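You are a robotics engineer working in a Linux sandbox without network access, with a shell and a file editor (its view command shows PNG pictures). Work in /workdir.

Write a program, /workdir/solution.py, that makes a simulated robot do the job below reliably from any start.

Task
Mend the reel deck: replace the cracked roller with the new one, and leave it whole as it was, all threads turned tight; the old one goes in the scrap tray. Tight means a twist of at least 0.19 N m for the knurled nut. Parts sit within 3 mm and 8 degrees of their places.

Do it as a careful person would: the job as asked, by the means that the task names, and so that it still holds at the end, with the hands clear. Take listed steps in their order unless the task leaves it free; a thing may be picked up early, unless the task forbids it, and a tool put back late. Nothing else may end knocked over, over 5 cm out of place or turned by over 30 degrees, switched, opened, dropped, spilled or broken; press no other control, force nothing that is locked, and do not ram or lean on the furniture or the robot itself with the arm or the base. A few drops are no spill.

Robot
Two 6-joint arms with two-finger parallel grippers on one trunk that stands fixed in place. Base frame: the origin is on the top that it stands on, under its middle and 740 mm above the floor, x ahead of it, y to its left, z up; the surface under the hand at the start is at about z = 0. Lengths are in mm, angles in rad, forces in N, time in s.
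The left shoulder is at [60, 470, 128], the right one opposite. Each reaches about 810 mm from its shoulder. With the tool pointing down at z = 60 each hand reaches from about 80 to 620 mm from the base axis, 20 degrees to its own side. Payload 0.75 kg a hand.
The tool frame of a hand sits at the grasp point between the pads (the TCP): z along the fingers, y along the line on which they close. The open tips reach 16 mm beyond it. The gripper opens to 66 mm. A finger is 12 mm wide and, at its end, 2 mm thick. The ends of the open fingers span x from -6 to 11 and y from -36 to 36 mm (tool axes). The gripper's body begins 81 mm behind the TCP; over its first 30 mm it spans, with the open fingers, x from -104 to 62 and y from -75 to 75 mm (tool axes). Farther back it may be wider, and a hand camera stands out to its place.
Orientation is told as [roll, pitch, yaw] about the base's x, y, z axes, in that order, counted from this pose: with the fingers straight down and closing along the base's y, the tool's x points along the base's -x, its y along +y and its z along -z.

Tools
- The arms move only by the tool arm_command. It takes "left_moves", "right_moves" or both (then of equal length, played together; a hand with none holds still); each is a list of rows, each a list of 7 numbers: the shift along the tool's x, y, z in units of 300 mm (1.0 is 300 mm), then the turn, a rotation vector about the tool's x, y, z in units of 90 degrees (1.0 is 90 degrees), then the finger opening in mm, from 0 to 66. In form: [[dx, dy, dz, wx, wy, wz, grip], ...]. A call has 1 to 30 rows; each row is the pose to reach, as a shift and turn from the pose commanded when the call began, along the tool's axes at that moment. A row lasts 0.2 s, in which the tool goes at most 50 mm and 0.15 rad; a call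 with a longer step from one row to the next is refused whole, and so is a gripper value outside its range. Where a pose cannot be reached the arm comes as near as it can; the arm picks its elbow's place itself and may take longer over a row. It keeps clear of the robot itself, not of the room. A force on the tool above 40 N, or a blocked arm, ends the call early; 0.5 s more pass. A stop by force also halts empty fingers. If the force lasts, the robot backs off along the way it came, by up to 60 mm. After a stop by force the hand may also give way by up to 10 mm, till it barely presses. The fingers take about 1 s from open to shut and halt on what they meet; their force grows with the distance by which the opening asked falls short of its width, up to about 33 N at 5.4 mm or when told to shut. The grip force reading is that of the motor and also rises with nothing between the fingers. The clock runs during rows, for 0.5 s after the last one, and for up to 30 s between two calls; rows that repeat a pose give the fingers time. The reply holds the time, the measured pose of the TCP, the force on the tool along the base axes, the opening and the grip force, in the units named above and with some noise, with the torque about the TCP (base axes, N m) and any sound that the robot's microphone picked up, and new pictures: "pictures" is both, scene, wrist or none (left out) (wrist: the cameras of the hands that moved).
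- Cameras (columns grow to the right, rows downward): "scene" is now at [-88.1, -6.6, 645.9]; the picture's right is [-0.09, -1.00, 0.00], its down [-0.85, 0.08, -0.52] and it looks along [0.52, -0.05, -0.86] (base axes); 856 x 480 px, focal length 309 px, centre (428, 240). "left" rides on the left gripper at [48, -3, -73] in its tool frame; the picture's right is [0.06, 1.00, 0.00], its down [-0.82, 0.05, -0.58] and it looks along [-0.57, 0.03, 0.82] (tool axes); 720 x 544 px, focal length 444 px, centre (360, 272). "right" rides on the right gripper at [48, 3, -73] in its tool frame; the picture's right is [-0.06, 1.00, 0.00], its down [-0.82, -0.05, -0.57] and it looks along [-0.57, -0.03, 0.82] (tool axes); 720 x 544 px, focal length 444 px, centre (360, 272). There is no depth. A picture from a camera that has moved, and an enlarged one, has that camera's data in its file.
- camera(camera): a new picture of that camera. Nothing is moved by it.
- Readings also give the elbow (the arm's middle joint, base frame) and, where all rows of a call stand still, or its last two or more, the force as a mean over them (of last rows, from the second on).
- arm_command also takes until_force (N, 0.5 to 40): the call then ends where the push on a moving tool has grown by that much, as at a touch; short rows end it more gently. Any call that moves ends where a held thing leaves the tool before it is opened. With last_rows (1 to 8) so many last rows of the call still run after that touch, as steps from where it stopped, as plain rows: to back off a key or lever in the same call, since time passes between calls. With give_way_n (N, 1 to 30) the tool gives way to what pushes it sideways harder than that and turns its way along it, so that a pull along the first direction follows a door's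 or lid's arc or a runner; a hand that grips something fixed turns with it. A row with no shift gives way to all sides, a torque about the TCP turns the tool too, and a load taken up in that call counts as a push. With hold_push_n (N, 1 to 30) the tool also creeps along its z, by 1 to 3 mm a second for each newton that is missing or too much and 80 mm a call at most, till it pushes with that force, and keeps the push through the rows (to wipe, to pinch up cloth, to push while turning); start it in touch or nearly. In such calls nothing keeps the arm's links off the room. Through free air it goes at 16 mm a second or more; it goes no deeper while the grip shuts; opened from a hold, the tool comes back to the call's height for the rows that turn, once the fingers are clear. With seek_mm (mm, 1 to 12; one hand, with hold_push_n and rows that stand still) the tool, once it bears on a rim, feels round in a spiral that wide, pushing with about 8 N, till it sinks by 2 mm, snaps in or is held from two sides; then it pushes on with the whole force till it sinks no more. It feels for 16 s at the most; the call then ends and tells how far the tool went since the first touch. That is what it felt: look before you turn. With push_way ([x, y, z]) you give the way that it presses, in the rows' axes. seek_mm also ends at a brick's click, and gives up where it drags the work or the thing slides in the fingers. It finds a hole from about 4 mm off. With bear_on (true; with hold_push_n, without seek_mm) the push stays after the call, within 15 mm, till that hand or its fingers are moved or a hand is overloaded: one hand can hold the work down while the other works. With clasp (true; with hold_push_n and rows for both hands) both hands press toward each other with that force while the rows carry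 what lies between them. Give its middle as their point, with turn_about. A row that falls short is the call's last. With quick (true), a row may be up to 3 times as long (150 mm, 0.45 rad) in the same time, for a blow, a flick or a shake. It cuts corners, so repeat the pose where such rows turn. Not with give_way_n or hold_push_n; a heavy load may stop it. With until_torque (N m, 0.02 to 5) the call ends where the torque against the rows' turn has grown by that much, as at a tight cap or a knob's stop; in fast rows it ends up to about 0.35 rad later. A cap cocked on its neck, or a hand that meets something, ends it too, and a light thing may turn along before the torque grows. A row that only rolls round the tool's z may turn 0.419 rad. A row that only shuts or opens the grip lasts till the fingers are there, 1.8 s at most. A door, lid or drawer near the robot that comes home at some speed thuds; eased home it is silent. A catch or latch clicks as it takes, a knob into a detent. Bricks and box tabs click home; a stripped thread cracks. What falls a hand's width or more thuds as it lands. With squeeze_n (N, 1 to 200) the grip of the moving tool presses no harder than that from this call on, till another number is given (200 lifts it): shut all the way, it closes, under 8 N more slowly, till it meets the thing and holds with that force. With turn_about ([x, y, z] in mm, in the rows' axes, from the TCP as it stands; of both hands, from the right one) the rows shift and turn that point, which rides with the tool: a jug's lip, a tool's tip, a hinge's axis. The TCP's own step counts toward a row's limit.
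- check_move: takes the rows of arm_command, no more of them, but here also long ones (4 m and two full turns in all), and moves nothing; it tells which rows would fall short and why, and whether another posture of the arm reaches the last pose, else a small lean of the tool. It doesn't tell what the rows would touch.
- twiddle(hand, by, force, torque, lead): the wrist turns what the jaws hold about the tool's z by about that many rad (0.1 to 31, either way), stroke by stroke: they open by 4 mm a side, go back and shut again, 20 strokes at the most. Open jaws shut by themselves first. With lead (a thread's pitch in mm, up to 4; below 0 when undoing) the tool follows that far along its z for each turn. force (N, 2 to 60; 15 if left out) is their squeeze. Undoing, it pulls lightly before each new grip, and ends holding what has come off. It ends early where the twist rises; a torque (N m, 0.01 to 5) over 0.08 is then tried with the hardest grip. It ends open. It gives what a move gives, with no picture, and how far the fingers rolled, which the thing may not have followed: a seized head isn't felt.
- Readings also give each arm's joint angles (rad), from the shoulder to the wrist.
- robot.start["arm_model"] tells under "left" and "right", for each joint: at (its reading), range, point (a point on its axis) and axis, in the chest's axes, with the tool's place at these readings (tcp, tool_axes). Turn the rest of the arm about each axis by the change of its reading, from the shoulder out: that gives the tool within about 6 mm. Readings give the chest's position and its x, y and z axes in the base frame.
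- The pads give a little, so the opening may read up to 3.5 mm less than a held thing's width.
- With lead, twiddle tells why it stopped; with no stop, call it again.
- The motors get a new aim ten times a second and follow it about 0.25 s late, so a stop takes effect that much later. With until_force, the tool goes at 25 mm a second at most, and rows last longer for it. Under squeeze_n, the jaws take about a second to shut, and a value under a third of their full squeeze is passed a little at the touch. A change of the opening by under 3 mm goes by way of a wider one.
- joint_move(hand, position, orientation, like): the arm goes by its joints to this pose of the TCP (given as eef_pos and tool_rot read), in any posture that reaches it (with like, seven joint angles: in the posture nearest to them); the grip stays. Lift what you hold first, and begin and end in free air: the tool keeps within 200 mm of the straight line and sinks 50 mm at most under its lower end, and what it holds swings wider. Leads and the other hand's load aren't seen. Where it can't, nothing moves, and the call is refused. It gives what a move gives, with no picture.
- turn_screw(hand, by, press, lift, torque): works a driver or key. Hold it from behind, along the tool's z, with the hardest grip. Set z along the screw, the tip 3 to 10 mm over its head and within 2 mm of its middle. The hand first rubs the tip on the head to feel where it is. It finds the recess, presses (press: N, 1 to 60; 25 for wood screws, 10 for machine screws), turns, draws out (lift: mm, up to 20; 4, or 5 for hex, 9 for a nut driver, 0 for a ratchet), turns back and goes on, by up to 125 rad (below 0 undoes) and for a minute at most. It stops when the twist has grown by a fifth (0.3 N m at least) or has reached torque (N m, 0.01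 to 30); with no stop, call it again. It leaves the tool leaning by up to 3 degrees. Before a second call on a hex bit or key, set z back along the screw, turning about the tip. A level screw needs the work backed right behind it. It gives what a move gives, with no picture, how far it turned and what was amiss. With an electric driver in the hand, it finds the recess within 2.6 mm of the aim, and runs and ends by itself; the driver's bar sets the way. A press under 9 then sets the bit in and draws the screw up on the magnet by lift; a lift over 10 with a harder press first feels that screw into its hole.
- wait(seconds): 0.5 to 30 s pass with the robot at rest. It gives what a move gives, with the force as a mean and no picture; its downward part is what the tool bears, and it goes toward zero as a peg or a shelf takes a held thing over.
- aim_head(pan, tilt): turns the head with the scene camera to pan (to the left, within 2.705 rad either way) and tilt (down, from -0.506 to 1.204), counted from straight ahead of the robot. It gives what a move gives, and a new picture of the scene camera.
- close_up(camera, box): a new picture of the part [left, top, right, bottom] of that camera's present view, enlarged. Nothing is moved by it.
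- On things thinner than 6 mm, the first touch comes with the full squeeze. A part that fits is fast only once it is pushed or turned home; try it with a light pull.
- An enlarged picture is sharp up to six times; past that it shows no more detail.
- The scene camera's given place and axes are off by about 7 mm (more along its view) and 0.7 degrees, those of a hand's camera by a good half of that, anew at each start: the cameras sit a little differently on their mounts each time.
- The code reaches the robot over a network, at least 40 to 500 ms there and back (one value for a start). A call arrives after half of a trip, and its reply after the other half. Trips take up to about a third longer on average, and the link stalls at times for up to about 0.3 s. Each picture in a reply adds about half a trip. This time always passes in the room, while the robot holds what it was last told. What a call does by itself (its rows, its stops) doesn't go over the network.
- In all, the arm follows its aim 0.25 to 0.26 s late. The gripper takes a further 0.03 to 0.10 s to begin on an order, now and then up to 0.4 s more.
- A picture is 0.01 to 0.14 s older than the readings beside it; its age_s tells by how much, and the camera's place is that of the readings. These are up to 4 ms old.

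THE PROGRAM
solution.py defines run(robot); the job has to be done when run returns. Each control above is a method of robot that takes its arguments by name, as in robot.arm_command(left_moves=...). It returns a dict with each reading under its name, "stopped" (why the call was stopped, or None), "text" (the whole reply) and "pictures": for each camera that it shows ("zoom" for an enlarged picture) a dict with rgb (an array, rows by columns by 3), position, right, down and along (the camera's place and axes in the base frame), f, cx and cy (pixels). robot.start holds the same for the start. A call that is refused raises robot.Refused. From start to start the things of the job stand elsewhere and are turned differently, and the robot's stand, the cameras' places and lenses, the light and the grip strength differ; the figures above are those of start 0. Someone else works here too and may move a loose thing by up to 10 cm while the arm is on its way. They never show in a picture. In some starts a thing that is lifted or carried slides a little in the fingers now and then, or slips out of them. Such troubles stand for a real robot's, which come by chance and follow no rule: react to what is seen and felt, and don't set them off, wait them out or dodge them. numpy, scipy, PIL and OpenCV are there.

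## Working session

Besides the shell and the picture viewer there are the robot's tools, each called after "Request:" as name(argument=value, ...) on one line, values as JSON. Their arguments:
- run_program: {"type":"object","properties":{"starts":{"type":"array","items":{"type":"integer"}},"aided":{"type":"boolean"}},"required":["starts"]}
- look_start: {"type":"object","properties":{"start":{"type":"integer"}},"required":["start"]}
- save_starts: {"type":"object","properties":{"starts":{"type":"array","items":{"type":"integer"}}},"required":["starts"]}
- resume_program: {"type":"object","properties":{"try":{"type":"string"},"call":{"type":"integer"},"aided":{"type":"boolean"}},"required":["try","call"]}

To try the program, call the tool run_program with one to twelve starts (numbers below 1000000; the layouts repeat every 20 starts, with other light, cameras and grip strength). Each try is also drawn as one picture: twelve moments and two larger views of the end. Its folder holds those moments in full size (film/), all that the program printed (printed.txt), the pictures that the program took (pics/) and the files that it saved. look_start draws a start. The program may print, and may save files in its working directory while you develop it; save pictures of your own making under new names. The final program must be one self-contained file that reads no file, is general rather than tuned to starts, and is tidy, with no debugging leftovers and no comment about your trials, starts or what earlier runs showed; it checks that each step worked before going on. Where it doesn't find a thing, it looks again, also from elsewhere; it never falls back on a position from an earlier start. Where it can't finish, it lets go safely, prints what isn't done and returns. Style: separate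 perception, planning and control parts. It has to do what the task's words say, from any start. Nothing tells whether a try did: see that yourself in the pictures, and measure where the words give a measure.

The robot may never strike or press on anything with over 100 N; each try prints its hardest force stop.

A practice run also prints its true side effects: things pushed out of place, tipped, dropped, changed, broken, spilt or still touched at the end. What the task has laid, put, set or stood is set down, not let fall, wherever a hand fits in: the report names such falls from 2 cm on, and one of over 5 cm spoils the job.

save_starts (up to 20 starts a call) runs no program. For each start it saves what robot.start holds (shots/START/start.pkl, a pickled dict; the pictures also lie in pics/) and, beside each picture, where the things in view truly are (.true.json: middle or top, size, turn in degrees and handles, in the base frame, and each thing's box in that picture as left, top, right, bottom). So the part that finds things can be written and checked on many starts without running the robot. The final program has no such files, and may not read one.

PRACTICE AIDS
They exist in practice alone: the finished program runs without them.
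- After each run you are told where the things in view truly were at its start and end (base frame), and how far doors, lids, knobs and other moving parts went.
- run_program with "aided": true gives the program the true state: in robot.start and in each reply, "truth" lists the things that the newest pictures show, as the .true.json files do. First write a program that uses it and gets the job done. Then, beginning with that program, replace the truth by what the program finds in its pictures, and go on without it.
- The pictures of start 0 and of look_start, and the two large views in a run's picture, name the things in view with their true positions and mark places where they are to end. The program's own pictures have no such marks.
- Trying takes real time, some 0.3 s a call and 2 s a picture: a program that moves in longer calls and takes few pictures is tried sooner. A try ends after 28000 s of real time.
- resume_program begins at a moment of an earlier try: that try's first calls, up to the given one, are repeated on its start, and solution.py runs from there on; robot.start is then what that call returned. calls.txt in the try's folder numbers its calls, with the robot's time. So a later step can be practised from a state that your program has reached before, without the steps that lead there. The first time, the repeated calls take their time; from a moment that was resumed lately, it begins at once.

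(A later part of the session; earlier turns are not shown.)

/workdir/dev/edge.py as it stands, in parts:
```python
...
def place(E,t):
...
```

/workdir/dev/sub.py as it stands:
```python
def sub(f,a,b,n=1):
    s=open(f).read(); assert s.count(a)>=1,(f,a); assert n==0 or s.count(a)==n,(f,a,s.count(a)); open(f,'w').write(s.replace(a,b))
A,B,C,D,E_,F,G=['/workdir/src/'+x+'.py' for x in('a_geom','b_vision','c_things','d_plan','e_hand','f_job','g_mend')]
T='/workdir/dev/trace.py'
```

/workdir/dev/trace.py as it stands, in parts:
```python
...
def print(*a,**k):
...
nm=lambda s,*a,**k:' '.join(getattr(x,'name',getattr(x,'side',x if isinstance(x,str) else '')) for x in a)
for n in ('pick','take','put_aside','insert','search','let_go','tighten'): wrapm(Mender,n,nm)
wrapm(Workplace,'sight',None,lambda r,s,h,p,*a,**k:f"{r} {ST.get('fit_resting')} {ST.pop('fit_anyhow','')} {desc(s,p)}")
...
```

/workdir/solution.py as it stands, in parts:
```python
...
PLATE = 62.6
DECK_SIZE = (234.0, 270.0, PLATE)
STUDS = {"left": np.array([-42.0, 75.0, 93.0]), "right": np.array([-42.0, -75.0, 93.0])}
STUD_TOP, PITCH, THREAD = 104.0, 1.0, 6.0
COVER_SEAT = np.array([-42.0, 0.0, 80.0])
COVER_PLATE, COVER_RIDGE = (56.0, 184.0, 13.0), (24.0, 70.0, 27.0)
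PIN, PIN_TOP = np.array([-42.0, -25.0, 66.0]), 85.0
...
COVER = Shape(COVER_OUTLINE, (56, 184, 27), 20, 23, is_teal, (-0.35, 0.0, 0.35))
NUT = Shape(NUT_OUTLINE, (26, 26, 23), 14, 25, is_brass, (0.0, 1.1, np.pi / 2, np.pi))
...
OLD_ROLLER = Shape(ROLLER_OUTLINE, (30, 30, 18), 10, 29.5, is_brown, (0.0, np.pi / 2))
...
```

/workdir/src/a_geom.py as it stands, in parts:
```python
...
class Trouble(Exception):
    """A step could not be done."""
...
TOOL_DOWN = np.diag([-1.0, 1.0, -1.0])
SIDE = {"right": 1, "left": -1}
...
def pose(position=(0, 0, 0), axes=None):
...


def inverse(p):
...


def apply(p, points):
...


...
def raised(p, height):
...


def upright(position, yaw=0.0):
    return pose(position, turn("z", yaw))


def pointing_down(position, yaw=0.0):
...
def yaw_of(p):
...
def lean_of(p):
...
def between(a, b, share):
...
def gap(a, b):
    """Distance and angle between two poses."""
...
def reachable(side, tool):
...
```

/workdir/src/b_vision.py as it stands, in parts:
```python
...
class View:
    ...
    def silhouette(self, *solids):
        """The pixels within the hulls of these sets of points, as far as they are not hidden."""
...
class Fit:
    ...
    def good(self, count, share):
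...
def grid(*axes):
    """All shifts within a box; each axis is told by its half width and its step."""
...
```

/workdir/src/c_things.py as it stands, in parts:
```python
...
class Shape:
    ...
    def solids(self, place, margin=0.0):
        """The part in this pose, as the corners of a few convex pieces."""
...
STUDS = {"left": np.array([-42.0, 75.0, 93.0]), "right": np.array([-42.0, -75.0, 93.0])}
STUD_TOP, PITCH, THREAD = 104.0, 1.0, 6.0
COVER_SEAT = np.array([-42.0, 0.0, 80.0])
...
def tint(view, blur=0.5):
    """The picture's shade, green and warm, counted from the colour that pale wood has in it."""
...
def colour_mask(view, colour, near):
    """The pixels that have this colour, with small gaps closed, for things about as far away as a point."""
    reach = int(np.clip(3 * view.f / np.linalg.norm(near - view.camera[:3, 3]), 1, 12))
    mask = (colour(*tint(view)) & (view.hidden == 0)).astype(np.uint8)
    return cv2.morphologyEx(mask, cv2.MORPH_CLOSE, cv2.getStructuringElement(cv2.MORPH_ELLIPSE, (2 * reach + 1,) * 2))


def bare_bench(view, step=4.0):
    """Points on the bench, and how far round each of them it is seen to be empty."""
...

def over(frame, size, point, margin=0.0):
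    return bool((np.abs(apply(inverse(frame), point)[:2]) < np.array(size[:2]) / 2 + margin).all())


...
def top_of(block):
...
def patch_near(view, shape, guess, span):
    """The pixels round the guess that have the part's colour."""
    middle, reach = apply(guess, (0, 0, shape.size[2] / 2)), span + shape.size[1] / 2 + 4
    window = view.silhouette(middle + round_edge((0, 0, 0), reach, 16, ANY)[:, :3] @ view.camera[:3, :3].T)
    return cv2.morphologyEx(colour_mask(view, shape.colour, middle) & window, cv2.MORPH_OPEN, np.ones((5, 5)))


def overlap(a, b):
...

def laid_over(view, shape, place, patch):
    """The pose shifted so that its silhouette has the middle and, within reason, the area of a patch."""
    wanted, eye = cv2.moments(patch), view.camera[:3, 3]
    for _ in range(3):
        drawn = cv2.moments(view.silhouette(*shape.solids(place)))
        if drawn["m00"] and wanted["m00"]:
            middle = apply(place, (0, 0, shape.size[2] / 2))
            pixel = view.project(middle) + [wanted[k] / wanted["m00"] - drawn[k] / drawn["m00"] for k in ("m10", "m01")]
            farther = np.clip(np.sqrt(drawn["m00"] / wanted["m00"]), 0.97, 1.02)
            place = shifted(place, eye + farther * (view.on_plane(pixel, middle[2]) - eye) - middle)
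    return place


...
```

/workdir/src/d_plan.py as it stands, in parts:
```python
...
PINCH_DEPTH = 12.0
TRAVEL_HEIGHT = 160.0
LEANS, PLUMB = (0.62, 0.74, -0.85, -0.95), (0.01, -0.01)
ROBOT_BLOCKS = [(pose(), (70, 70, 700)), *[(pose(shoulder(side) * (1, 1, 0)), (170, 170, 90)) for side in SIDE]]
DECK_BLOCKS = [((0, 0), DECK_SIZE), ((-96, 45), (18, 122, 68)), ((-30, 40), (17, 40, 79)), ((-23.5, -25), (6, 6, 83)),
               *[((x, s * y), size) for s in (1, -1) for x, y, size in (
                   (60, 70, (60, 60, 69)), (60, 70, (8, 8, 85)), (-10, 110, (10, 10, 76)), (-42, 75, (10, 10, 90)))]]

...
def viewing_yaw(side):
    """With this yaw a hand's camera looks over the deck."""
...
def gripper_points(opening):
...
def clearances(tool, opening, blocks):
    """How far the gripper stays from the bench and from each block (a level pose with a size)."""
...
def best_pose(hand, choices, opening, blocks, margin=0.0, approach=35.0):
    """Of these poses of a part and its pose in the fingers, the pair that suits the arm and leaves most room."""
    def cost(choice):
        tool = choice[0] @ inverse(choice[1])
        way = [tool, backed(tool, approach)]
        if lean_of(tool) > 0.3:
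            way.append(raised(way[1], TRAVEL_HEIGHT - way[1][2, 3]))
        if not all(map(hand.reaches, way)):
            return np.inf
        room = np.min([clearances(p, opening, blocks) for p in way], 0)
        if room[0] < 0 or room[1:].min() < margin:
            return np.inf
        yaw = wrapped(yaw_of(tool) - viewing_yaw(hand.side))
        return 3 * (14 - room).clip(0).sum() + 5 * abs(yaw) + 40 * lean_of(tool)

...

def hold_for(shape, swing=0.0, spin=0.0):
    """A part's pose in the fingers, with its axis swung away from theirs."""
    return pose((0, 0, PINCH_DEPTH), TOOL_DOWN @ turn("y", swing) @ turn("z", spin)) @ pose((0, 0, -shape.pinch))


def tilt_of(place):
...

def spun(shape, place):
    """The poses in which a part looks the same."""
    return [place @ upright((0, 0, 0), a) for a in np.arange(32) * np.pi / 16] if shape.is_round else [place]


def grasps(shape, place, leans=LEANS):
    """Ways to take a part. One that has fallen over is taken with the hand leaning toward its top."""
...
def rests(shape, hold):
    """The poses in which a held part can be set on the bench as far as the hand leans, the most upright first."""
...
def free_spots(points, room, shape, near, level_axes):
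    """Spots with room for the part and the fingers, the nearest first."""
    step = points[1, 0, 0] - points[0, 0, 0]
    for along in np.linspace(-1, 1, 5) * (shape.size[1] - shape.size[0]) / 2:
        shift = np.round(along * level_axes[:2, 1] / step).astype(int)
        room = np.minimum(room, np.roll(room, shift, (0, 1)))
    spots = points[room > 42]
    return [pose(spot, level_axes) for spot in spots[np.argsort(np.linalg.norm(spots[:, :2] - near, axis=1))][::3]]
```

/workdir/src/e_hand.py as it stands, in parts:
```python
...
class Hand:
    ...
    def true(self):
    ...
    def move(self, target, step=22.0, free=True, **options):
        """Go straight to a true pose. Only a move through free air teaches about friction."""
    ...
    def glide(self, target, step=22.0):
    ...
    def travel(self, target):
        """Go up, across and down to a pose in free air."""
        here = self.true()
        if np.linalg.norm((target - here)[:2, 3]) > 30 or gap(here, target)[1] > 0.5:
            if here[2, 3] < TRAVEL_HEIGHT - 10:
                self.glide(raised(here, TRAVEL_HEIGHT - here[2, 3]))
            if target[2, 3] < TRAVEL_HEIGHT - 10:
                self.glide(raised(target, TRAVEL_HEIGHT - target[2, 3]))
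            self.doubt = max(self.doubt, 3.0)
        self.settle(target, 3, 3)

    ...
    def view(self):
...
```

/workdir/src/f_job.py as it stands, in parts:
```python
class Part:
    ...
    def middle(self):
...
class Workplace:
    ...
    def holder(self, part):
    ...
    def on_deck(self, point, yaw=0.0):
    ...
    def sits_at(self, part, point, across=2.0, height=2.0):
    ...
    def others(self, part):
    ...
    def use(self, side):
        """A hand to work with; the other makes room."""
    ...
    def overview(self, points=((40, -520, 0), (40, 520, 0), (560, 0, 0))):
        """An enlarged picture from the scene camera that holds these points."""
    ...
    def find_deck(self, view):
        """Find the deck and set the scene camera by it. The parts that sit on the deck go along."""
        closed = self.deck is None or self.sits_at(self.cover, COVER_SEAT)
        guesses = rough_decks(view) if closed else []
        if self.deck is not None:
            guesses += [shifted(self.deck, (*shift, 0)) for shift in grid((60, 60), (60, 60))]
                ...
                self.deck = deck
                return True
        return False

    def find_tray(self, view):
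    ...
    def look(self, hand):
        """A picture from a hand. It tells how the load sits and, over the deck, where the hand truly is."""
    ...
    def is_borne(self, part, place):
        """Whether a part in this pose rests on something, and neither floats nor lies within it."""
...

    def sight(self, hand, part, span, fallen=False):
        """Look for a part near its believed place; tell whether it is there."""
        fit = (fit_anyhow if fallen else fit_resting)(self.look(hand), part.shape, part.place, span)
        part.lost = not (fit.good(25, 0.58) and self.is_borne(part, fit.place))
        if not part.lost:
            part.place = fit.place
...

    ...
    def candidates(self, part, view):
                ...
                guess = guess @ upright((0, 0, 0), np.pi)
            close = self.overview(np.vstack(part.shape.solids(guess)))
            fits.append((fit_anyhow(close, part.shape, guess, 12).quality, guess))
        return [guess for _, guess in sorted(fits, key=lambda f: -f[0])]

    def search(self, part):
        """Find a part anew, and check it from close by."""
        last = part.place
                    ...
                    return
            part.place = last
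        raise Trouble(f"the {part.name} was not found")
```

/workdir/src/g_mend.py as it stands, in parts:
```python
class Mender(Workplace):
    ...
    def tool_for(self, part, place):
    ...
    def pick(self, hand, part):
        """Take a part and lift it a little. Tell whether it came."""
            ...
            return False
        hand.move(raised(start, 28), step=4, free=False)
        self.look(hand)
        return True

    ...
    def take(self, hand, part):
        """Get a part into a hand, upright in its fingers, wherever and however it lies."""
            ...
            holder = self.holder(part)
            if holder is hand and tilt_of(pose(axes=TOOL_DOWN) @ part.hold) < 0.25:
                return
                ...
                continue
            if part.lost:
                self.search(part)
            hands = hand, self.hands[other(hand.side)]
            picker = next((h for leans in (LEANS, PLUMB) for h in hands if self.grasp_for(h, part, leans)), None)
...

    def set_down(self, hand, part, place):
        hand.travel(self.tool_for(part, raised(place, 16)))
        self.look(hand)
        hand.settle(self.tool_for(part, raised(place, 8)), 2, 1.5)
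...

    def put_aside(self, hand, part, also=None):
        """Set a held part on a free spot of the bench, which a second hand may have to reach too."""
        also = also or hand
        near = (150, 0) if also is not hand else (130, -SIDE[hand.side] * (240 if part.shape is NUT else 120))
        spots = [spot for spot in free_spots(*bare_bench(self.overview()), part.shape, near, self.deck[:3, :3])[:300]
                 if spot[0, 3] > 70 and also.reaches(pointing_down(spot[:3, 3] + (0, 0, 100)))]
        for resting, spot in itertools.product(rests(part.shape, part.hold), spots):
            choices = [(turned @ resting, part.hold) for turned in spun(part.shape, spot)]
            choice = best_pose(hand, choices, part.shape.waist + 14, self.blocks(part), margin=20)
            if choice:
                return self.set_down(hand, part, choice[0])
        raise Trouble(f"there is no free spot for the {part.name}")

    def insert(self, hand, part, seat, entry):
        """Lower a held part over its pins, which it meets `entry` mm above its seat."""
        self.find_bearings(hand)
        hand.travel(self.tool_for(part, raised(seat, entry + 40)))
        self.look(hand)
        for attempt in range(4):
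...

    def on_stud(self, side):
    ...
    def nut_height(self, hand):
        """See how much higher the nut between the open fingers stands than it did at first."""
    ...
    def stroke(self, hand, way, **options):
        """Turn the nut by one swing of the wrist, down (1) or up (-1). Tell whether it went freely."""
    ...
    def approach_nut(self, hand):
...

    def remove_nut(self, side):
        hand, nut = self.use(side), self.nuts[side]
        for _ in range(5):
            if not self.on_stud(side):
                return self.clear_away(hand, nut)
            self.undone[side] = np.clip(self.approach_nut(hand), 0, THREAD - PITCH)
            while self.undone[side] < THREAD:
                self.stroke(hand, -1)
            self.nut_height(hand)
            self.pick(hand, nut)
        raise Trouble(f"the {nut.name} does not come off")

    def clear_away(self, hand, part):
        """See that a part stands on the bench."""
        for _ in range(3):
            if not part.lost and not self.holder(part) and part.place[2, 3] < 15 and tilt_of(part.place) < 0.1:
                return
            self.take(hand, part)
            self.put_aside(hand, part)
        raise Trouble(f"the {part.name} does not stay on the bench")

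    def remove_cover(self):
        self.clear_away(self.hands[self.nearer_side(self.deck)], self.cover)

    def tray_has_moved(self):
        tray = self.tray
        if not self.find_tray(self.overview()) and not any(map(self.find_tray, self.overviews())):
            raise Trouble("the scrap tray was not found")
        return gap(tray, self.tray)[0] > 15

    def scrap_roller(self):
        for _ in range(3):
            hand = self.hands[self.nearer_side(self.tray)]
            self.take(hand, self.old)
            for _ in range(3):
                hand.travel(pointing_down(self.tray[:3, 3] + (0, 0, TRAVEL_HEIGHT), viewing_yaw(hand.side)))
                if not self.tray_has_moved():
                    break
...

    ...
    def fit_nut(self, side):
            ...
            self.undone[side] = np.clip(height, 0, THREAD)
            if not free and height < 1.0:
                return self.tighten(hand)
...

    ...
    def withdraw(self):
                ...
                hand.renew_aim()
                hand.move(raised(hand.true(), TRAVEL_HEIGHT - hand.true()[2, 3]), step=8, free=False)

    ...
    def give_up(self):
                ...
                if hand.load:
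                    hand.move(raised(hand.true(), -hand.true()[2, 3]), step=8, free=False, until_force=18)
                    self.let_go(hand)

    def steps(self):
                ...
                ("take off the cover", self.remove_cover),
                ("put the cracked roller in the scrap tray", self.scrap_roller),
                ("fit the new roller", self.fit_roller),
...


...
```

View /workdir/view/a.png

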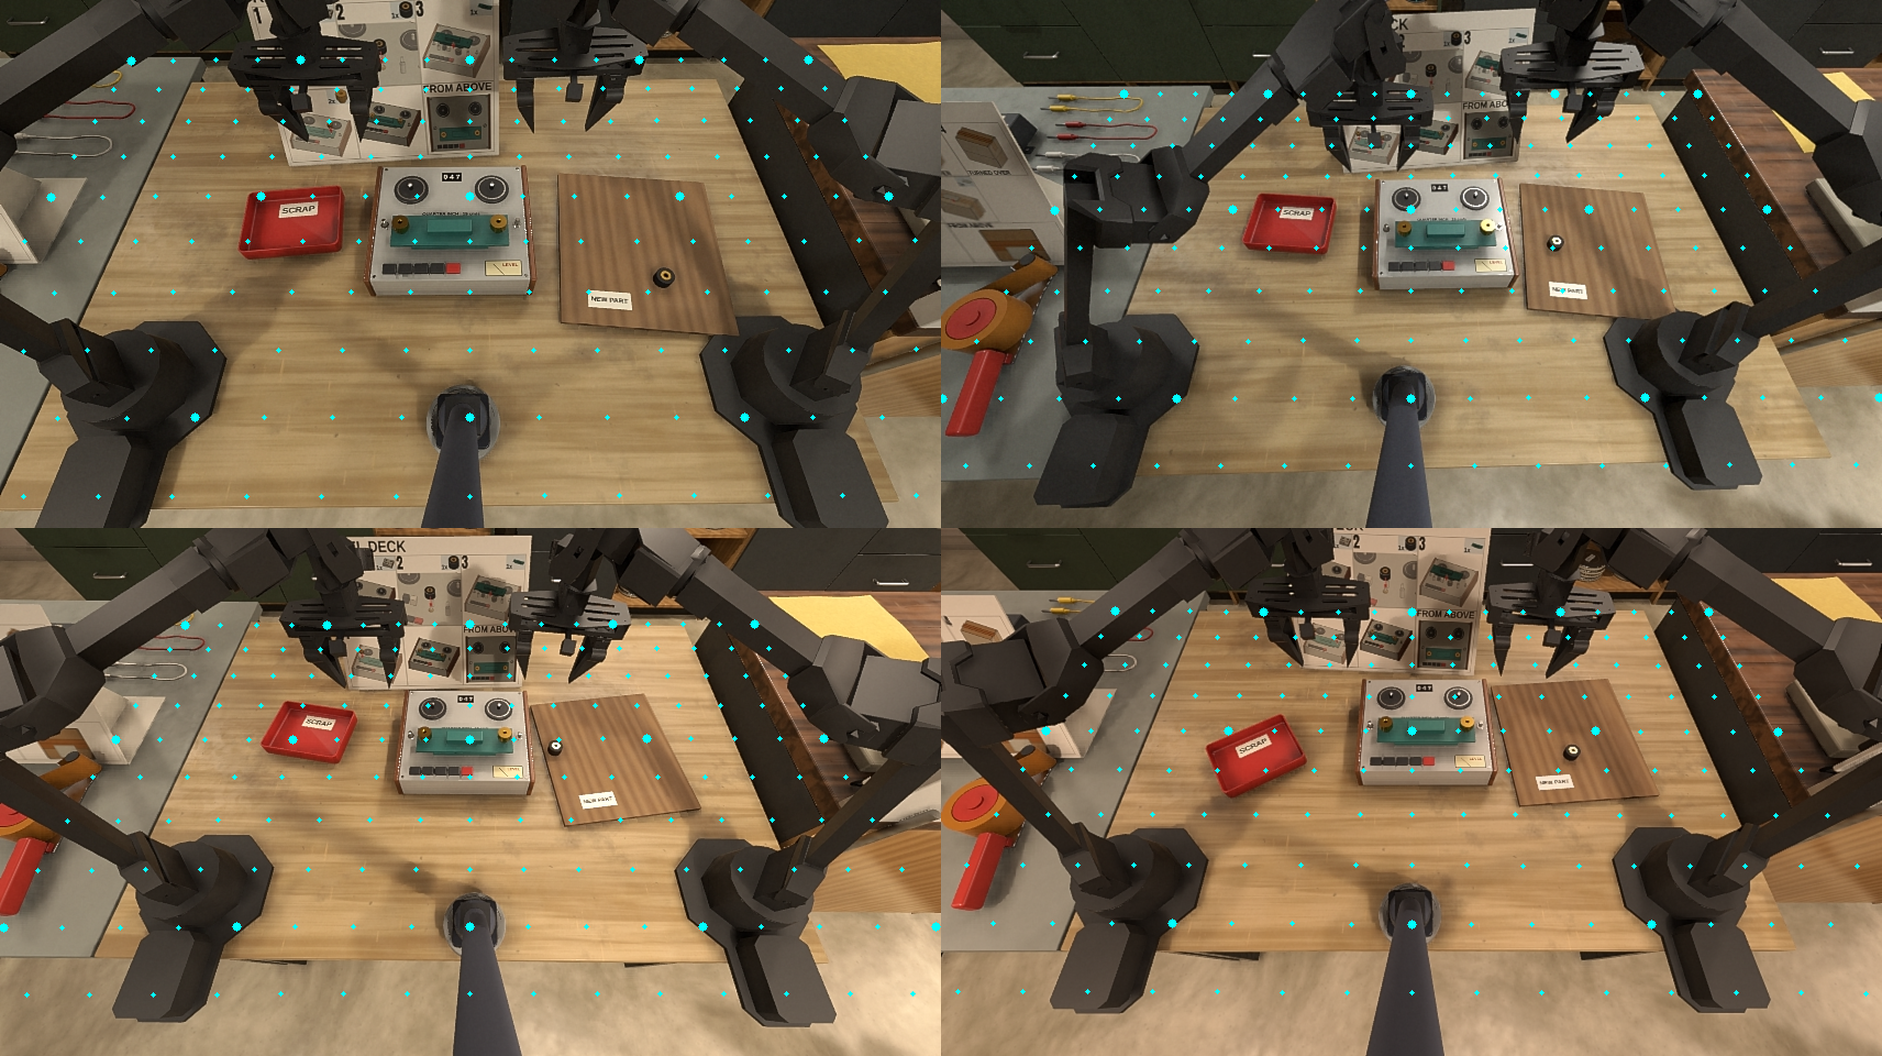

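```bash
cd /workdir && python3 - <<'EOF'
exec(open('dev/sub.py').read())
# perception
sub(C,'''    """The pixels that have this colour, with small gaps closed, for things about as far away as a point."""
    reach = int(np.clip(3 * view.f / np.linalg.norm(near - view.camera[:3, 3]), 1, 12))
    mask = (colour(*tint(view)) & (view.hidden == 0)).astype(np.uint8)
    return cv2.morphologyEx(mask, cv2.MORPH_CLOSE, cv2.getStructuringElement(cv2.MORPH_ELLIPSE, (2 * reach + 1,) * 2))
''','''    """The pixels that have this colour, without small gaps and slivers, for things as far away as a point."""
    mask, scale = colour(*tint(view)).astype(np.uint8), view.f / np.linalg.norm(near - view.camera[:3, 3])
    for operation, reach in ((cv2.MORPH_CLOSE, 3.0), (cv2.MORPH_OPEN, 1.0)):
        width = 2 * int(np.clip(reach * scale, 1, 12)) + 1
        mask = cv2.morphologyEx(mask, operation, cv2.getStructuringElement(cv2.MORPH_ELLIPSE, (width, width)))
    return mask & ~view.hidden
''')
sub(C,'''    return cv2.morphologyEx(colour_mask(view, shape.colour, middle) & window, cv2.MORPH_OPEN, np.ones((5, 5)))
''','''    return colour_mask(view, shape.colour, middle) & window
''')
sub(C,'''def laid_over(''','''def has_colour(view, shape, place):
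    drawn = view.silhouette(*shape.solids(place))
    return overlap(drawn, drawn & patch_near(view, shape, place, 0)) > 0.2


def laid_over(''')
sub(C,'''STUD_TOP, PITCH, THREAD''','''NUT_STANDS = {"left": np.array([8.0, 68.0, PLATE]), "right": np.array([8.0, -68.0, PLATE])}
STUD_TOP, PITCH, THREAD''')
# planning
sub(D,'''TRAVEL_HEIGHT = 160.0''','''TRAVEL_HEIGHT, CARRY_HEIGHT = 160.0, 38.0''')
sub(D,'''((-23.5, -25), (6, 6, 83)),
''','''((-23.5, -25), (6, 6, 83)),
               (PIN[:2], (6, 6, PIN_TOP)), *[(stud[:2], (6, 6, STUD_TOP)) for stud in STUDS.values()],
''')
sub(D,'''def hold_for(''','''def safe_height(tool, shape, hold, blocks):
    """The lowest height at which the tool and its load pass well over all that lies under them."""
    half, margin = np.array(shape.size) / 2, 8 + shape.size[1] / 15
    load = grid(*[(h, h / np.ceil(h / 14)) for h in half]) + (0, 0, half[2])
    points = apply(tool, np.vstack([apply(hold, load), gripper_points(shape.waist)]))
    rises = [CARRY_HEIGHT - points[:, 2].min()]
    for block in blocks:
        rises += list(top_of(block) + margin - points[over(*block, points, margin), 2])
    return min(4 * np.ceil((tool[2, 3] + max(rises)) / 4), TRAVEL_HEIGHT)


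def low_way(start, goal, shape, hold, blocks):
    """The corners of a way that steps up and down with the things under it, so that a load cannot fall far."""
    distance, angle = gap(start, goal)
    tools = [between(start, goal, share) for share in np.linspace(0, 1, 2 + int(distance / 6 + angle / 0.1))]
    heights = [safe_height(tool, shape, hold, blocks) for tool in tools]
    heights = np.minimum(np.maximum.accumulate(heights), np.maximum.accumulate(heights[::-1])[::-1])
    way = [at_height(start, heights[0])]
    for before, after, first, second in zip(tools, tools[1:], heights, heights[1:]):
        if first != second:
            way += [at_height(before if second > first else after, height) for height in (first, second)]
    return way + [at_height(goal, heights[-1])]


def hold_for(''')
sub(D,'''    spots = points[room > 42]
    return [pose(spot, level_axes) for spot in spots[np.argsort(np.linalg.norm(spots[:, :2] - near, axis=1))][::3]]''',
'''    cost = (np.linalg.norm(points[..., :2] - near, axis=-1) + 15 * (44 - room).clip(0))[room > 33]
    return [pose(spot, level_axes) for spot in points[room > 33][np.argsort(cost)][::3]]''')
sub(D,'''way.append(raised(way[1], TRAVEL_HEIGHT - way[1][2, 3]))''','''way.append(at_height(way[1], TRAVEL_HEIGHT))''')
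sub(A,'''def upright(''','''def at_height(p, height):
    return raised(p, height - p[2, 3])


def upright(''')
sub(C,'''def over(frame, size, point, margin=0.0):
    return bool((np.abs(apply(inverse(frame), point)[:2]) < np.array(size[:2]) / 2 + margin).all())''','''def over(frame, size, points, margin=0.0):
    return (np.abs(apply(inverse(frame), points)[..., :2]) < np.array(size[:2]) / 2 + margin).all(-1)''')
sub(E_,'''self.glide(raised(here, TRAVEL_HEIGHT - here[2, 3]))''','''self.glide(at_height(here, TRAVEL_HEIGHT))''')
sub(E_,'''self.glide(raised(target, TRAVEL_HEIGHT - target[2, 3]))''','''self.glide(at_height(target, TRAVEL_HEIGHT))''')
sub(G,'''hand.move(raised(hand.true(), TRAVEL_HEIGHT - hand.true()[2, 3]), step=8, free=False)''','''hand.move(at_height(hand.true(), TRAVEL_HEIGHT), step=8, free=False)''')
sub(G,'''hand.move(raised(hand.true(), -hand.true()[2, 3]), step=8''','''hand.move(at_height(hand.true(), 0.0), step=8''')
# sighting
sub(F,'''        fit = (fit_anyhow if fallen else fit_resting)(self.look(hand), part.shape, part.place, span)
        part.lost = not (fit.good(25, 0.58) and self.is_borne(part, fit.place))
''','''        view = self.behind_cover(self.look(hand), part, part.place)
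        fit = (fit_anyhow if fallen else fit_resting)(view, part.shape, part.place, span)
        part.lost = not (fit.good(25, 0.55) and has_colour(view, part.shape, fit.place) and self.is_borne(part, fit.place))
''')
sub(F,'''    def sight(self''','''    def behind_cover(self, view, part, place):
        """The view without what the cover hides of a part that lies lower than its top."""
        if self.cover in self.others(part) and apply(place, (0, 0, part.shape.size[2] / 2))[2] < self.cover.place[2, 3] + 8:
            hidden = view.silhouette(*COVER.solids(self.cover.place, 1.0)) & colour_mask(view, is_teal, place[:3, 3])
            view.hidden = view.hidden | cv2.dilate(hidden, np.ones((7, 7)))
        return view

    def sight(self''')
sub(F,'''            close = self.overview(np.vstack(part.shape.solids(guess)))
''','''            close = self.behind_cover(self.overview(np.vstack(part.shape.solids(guess))), part, guess)
''')
sub(F,'''        """Find a part anew, and check it from close by."""''','''        """Look for a part anew, and check it from close by. Tell whether it was found."""''')
sub(F,'''                    return
            part.place = last
        raise Trouble(f"the {part.name} was not found")''','''                    return True
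            part.place = last
        return False''')
# job
sub(G,'''            if part.lost:
                self.search(part)
''','''            if part.lost and not self.search(part):
                raise Trouble(f"the {part.name} was not found")
''')
sub(G,'''        hand.move(raised(start, 28), step=4, free=False)
''','''        height = safe_height(start, part.shape, part.hold, self.blocks(part))
        hand.move(at_height(start, min(height, start[2, 3] + 40)), step=4, free=False)
''')
sub(G,'''    def set_down(self, hand, part, place):
        hand.travel(self.tool_for(part, raised(place, 16)))
''','''    def carry(self, hand, part, place):
        """Bring a held part to a pose in free air, gently and low unless the hand leans."""
        start, goal = hand.true(), self.tool_for(part, place)
        if max(lean_of(start), lean_of(goal)) < 0.3 and np.linalg.norm((goal - start)[:2, 3]) > 20:
            for corner in low_way(start, goal, part.shape, part.hold, self.blocks(part)):
                if gap(corner, hand.true())[0] > 3:
                    hand.glide(corner, step=14)
            hand.doubt = max(hand.doubt, 3.0)
        hand.travel(goal)

    def set_down(self, hand, part, place):
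        self.carry(hand, part, raised(place, 16))
''')
s=open(G).read()
a=s.index('    def put_aside('); b=s.index('    def insert(')
s=s[:a]+'''    def put_aside(self, hand, part, also=None):
        """Set a held part on a free spot, which a second hand may have to reach too."""
        also = also or hand
        near = (150, 0) if also is not hand else (130, -SIDE[hand.side] * (240 if part.shape is NUT else 120))
        spots = [(spot, 20) for spot in free_spots(*bare_bench(self.overview()), part.shape, near, self.deck[:3, :3])[:300]
                 if spot[0, 3] > 70 and also.reaches(pointing_down(spot[:3, 3] + (0, 0, 100)))]
        if part is self.nuts[hand.side] and is_upright(part.hold) and over(self.deck, DECK_SIZE, part.middle()):
            spots.insert(0, (self.on_deck(NUT_STANDS[hand.side]), 3))
        for resting, (spot, margin) in itertools.product(rests(part.shape, part.hold), spots):
            choices = [(turned @ resting, part.hold) for turned in spun(part.shape, spot)]
            choice = best_pose(hand, choices, part.shape.waist + 14, self.blocks(part), margin)
            if choice:
                return self.set_down(hand, part, choice[0])
        raise Trouble(f"there is no free spot for the {part.name}")

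'''+s[b:]
a=s.index('    def remove_nut('); b=s.index('    def remove_cover(')
s=s[:a]+'''    def remove_nut(self, side):
        """Get a nut off its stud and off the cover. One that falls lower is seen to once the cover is away."""
        nut = self.nuts[side]
        for _ in range(9):
            if nut.lost and not self.search(nut):
                return
            hand = self.use(side)
            if self.holder(nut):
                self.put_aside(self.holder(nut), nut)
            elif self.on_stud(side):
                self.undone[side] = np.clip(self.approach_nut(hand), 0, THREAD - PITCH)
                while self.undone[side] < THREAD:
                    self.stroke(hand, -1)
                self.nut_height(hand)
                self.pick(hand, nut)
            elif nut.middle()[2] > STUDS[side][2]:
                self.take(hand, nut)
            else:
                return
        raise Trouble(f"the {nut.name} does not come off")

    def clear_away(self, hand, part):
        """See that a part stands on the bench, or a nut on the deck's plate behind its stud."""
        for _ in range(3):
            stands = not part.lost and not self.holder(part) and part.place[2, 3] < 15 and tilt_of(part.place) < 0.15
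            if stands or (part.shape is NUT and self.sits_at(part, NUT_STANDS[hand.side], 8, 4)):
                return
            self.take(hand, part)
            self.put_aside(hand, part)
        raise Trouble(f"the {part.name} does not stay where it is put")

    def gather_nuts(self):
        for side, nut in self.nuts.items():
            self.clear_away(self.hands[side], nut)

'''+s[b:]
open(G,'w').write(s)
sub(G,'''if holder is hand and tilt_of(pose(axes=TOOL_DOWN) @ part.hold) < 0.25:''','''if holder is hand and is_upright(part.hold):''')
sub(D,'''def spun(''','''def is_upright(hold):
    return tilt_of(pose(axes=TOOL_DOWN) @ hold) < 0.25


def spun(''')
sub(G,'''        hand.travel(self.tool_for(part, raised(seat, entry + 40)))
''','''        self.carry(hand, part, raised(seat, entry + 20))
''')
sub(G,'''                hand.travel(pointing_down(self.tray[:3, 3] + (0, 0, TRAVEL_HEIGHT), viewing_yaw(hand.side)))
''','''                self.carry(hand, self.old, upright(self.tray[:3, 3] + (0, 0, 45), viewing_yaw(hand.side)))
''')
sub(G,'''if not free and height < 1.0:''','''if not free and height < THREAD / 2:''')
sub(G,'''                ("put the cracked''','''                ("stand the nuts up", self.gather_nuts),
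                ("put the cracked''')
sub(T,"for n in ('pick',","for n in ('carry','pick',")
EOF
grep -n "hold_for(shape):\|def hold_for" -A3 src/d_plan.py; cat > dev/w1.py <<'EOF'
__name__='x'
exec(open('/workdir/dev/lib.py').read())
class H:
    def __init__(s,side): s.side=side
    def reaches(s,t): return reachable(s.side,t)
for dk in ((370,-30),(370,20),(320,20),(320,-80),(320,-30)):
    deck=upright((*dk,0)); cov=deck@pose(COVER_SEAT)
    blocks=ROBOT_BLOCKS+[(deck@pose((*at,0)),size) for at,size in DECK_BLOCKS]
    cb=[(cov,COVER_PLATE),(cov,COVER_RIDGE)]
    for side in SIDE:
        spot=deck@pose(NUT_STANDS[side]); hold=hold_for(NUT)
        c=best_pose(H(side),[(p,hold) for p in spun(NUT,spot)],39,blocks+cb,3)
        if c is None: print(dk,side,None); continue
        tool=c[0]@inverse(hold)
        hv=[h for h in (55,35) if best_pose(H(side),grasps(NUT,raised(spot,h)),39,blocks+cb,approach=0)]
        g=best_pose(H(side),grasps(NUT,deck@pose(STUDS[side]+(0,0,6))),39,blocks+cb); st=g[0]@inverse(hold)
        way=low_way(st,raised(tool,16),NUT,hold,blocks+cb)
        print(dk,side,'yaw',round(yaw_of(tool),2),round(yaw_of(st),2),'room',clearances(tool,39,blocks+cb).min().round(1),hv,[tuple(int(x) for x in (w[:3,3]-deck[:3,3]).round()) for w in way],all(map(H(side).reaches,way)))
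def P(way): print([tuple(int(x) for x in (w[:3,3]-deck[:3,3]).round()) for w in way])
hold=hold_for(COVER,spin=np.pi/2); P(low_way(cov@inverse(hold),pose((130,-120,16))@inverse(hold),COVER,hold,blocks))
hold=hold_for(OLD_ROLLER); P(low_way(deck@pose(PIN)@inverse(hold),pose((130,80,16))@inverse(hold),OLD_ROLLER,hold,blocks))
P(low_way(pose((300,-300,11))@inverse(hold),deck@upright(PIN+(0,0,39),0.6)@inverse(hold),OLD_ROLLER,hold,blocks))
EOF
python3 dev/w1.py
```

```text
89:def hold_for(shape, swing=0.0, spin=0.0):
90-    """A part's pose in the fingers, with its axis swung away from theirs."""
91-    return pose((0, 0, PINCH_DEPTH), TOOL_DOWN @ turn("y", swing) @ turn("z", spin)) @ pose((0, 0, -shape.pinch))
92-
(370, -30) right yaw -0.0 0.59 room 9.7 [55, 35] [(-42, -75, 140), (-12, -71, 140), (-12, -71, 132), (8, -68, 132)] True
(370, -30) left yaw -0.0 -0.59 room 9.7 [55, 35] [(-42, 75, 140), (-12, 71, 140), (-12, 71, 132), (8, 68, 132)] True
(370, 20) right yaw -0.0 0.59 room 9.7 [55, 35] [(-42, -75, 140), (-12, -71, 140), (-12, -71, 132), (8, -68, 132)] True
(370, 20) left yaw -0.0 -0.59 room 9.7 [55, 35] [(-42, 75, 140), (-12, 71, 140), (-12, 71, 132), (8, 68, 132)] True
(320, 20) right yaw -0.0 0.59 room 9.7 [55, 35] [(-42, -75, 140), (-12, -71, 140), (-12, -71, 132), (8, -68, 132)] True
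(320, 20) left yaw -0.0 -0.59 room 9.7 [55, 35] [(-42, 75, 140), (-12, 71, 140), (-12, 71, 132), (8, 68, 132)] True
(320, -80) right yaw -0.0 0.59 room 9.7 [55, 35] [(-42, -75, 140), (-12, -71, 140), (-12, -71, 132), (8, -68, 132)] True
(320, -80) left yaw -0.0 -0.59 room 9.7 [55, 35] [(-42, 75, 140), (-12, 71, 140), (-12, 71, 132), (8, 68, 132)] True
(320, -30) right yaw -0.0 0.59 room 9.7 [55, 35] [(-42, -75, 140), (-12, -71, 140), (-12, -71, 132), (8, -68, 132)] True
(320, -30) left yaw -0.0 -0.59 room 9.7 [55, 35] [(-42, 75, 140), (-12, 71, 140), (-12, 71, 132), (8, 68, 132)] True
[(-42, 0, 160), (-95, -32, 160), (-95, -32, 144), (-99, -35, 144), (-99, -35, 124), (-157, -70, 124), (-157, -70, 116), (-166, -75, 116), (-166, -75, 72), (-190, -90, 72)]
[(-42, -25, 120), (-72, 2, 120), (-72, 2, 100), (-131, 56, 100), (-131, 56, 96), (-143, 68, 96), (-143, 68, 60), (-190, 110, 60)]
[(-20, -270, 60), (-28, -177, 60), (-28, -177, 68), (-29, -172, 68), (-29, -172, 76), (-29, -167, 76), (-29, -167, 96), (-31, -148, 96), (-31, -148, 108), (-34, -118, 108), (-34, -118, 116), (-34, -113, 116), (-34, -113, 124), (-35, -108, 124), (-35, -108, 136), (-41, -40, 136), (-41, -40, 124), (-41, -35, 124), (-41, -35, 120), (-42, -25, 120)]
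```

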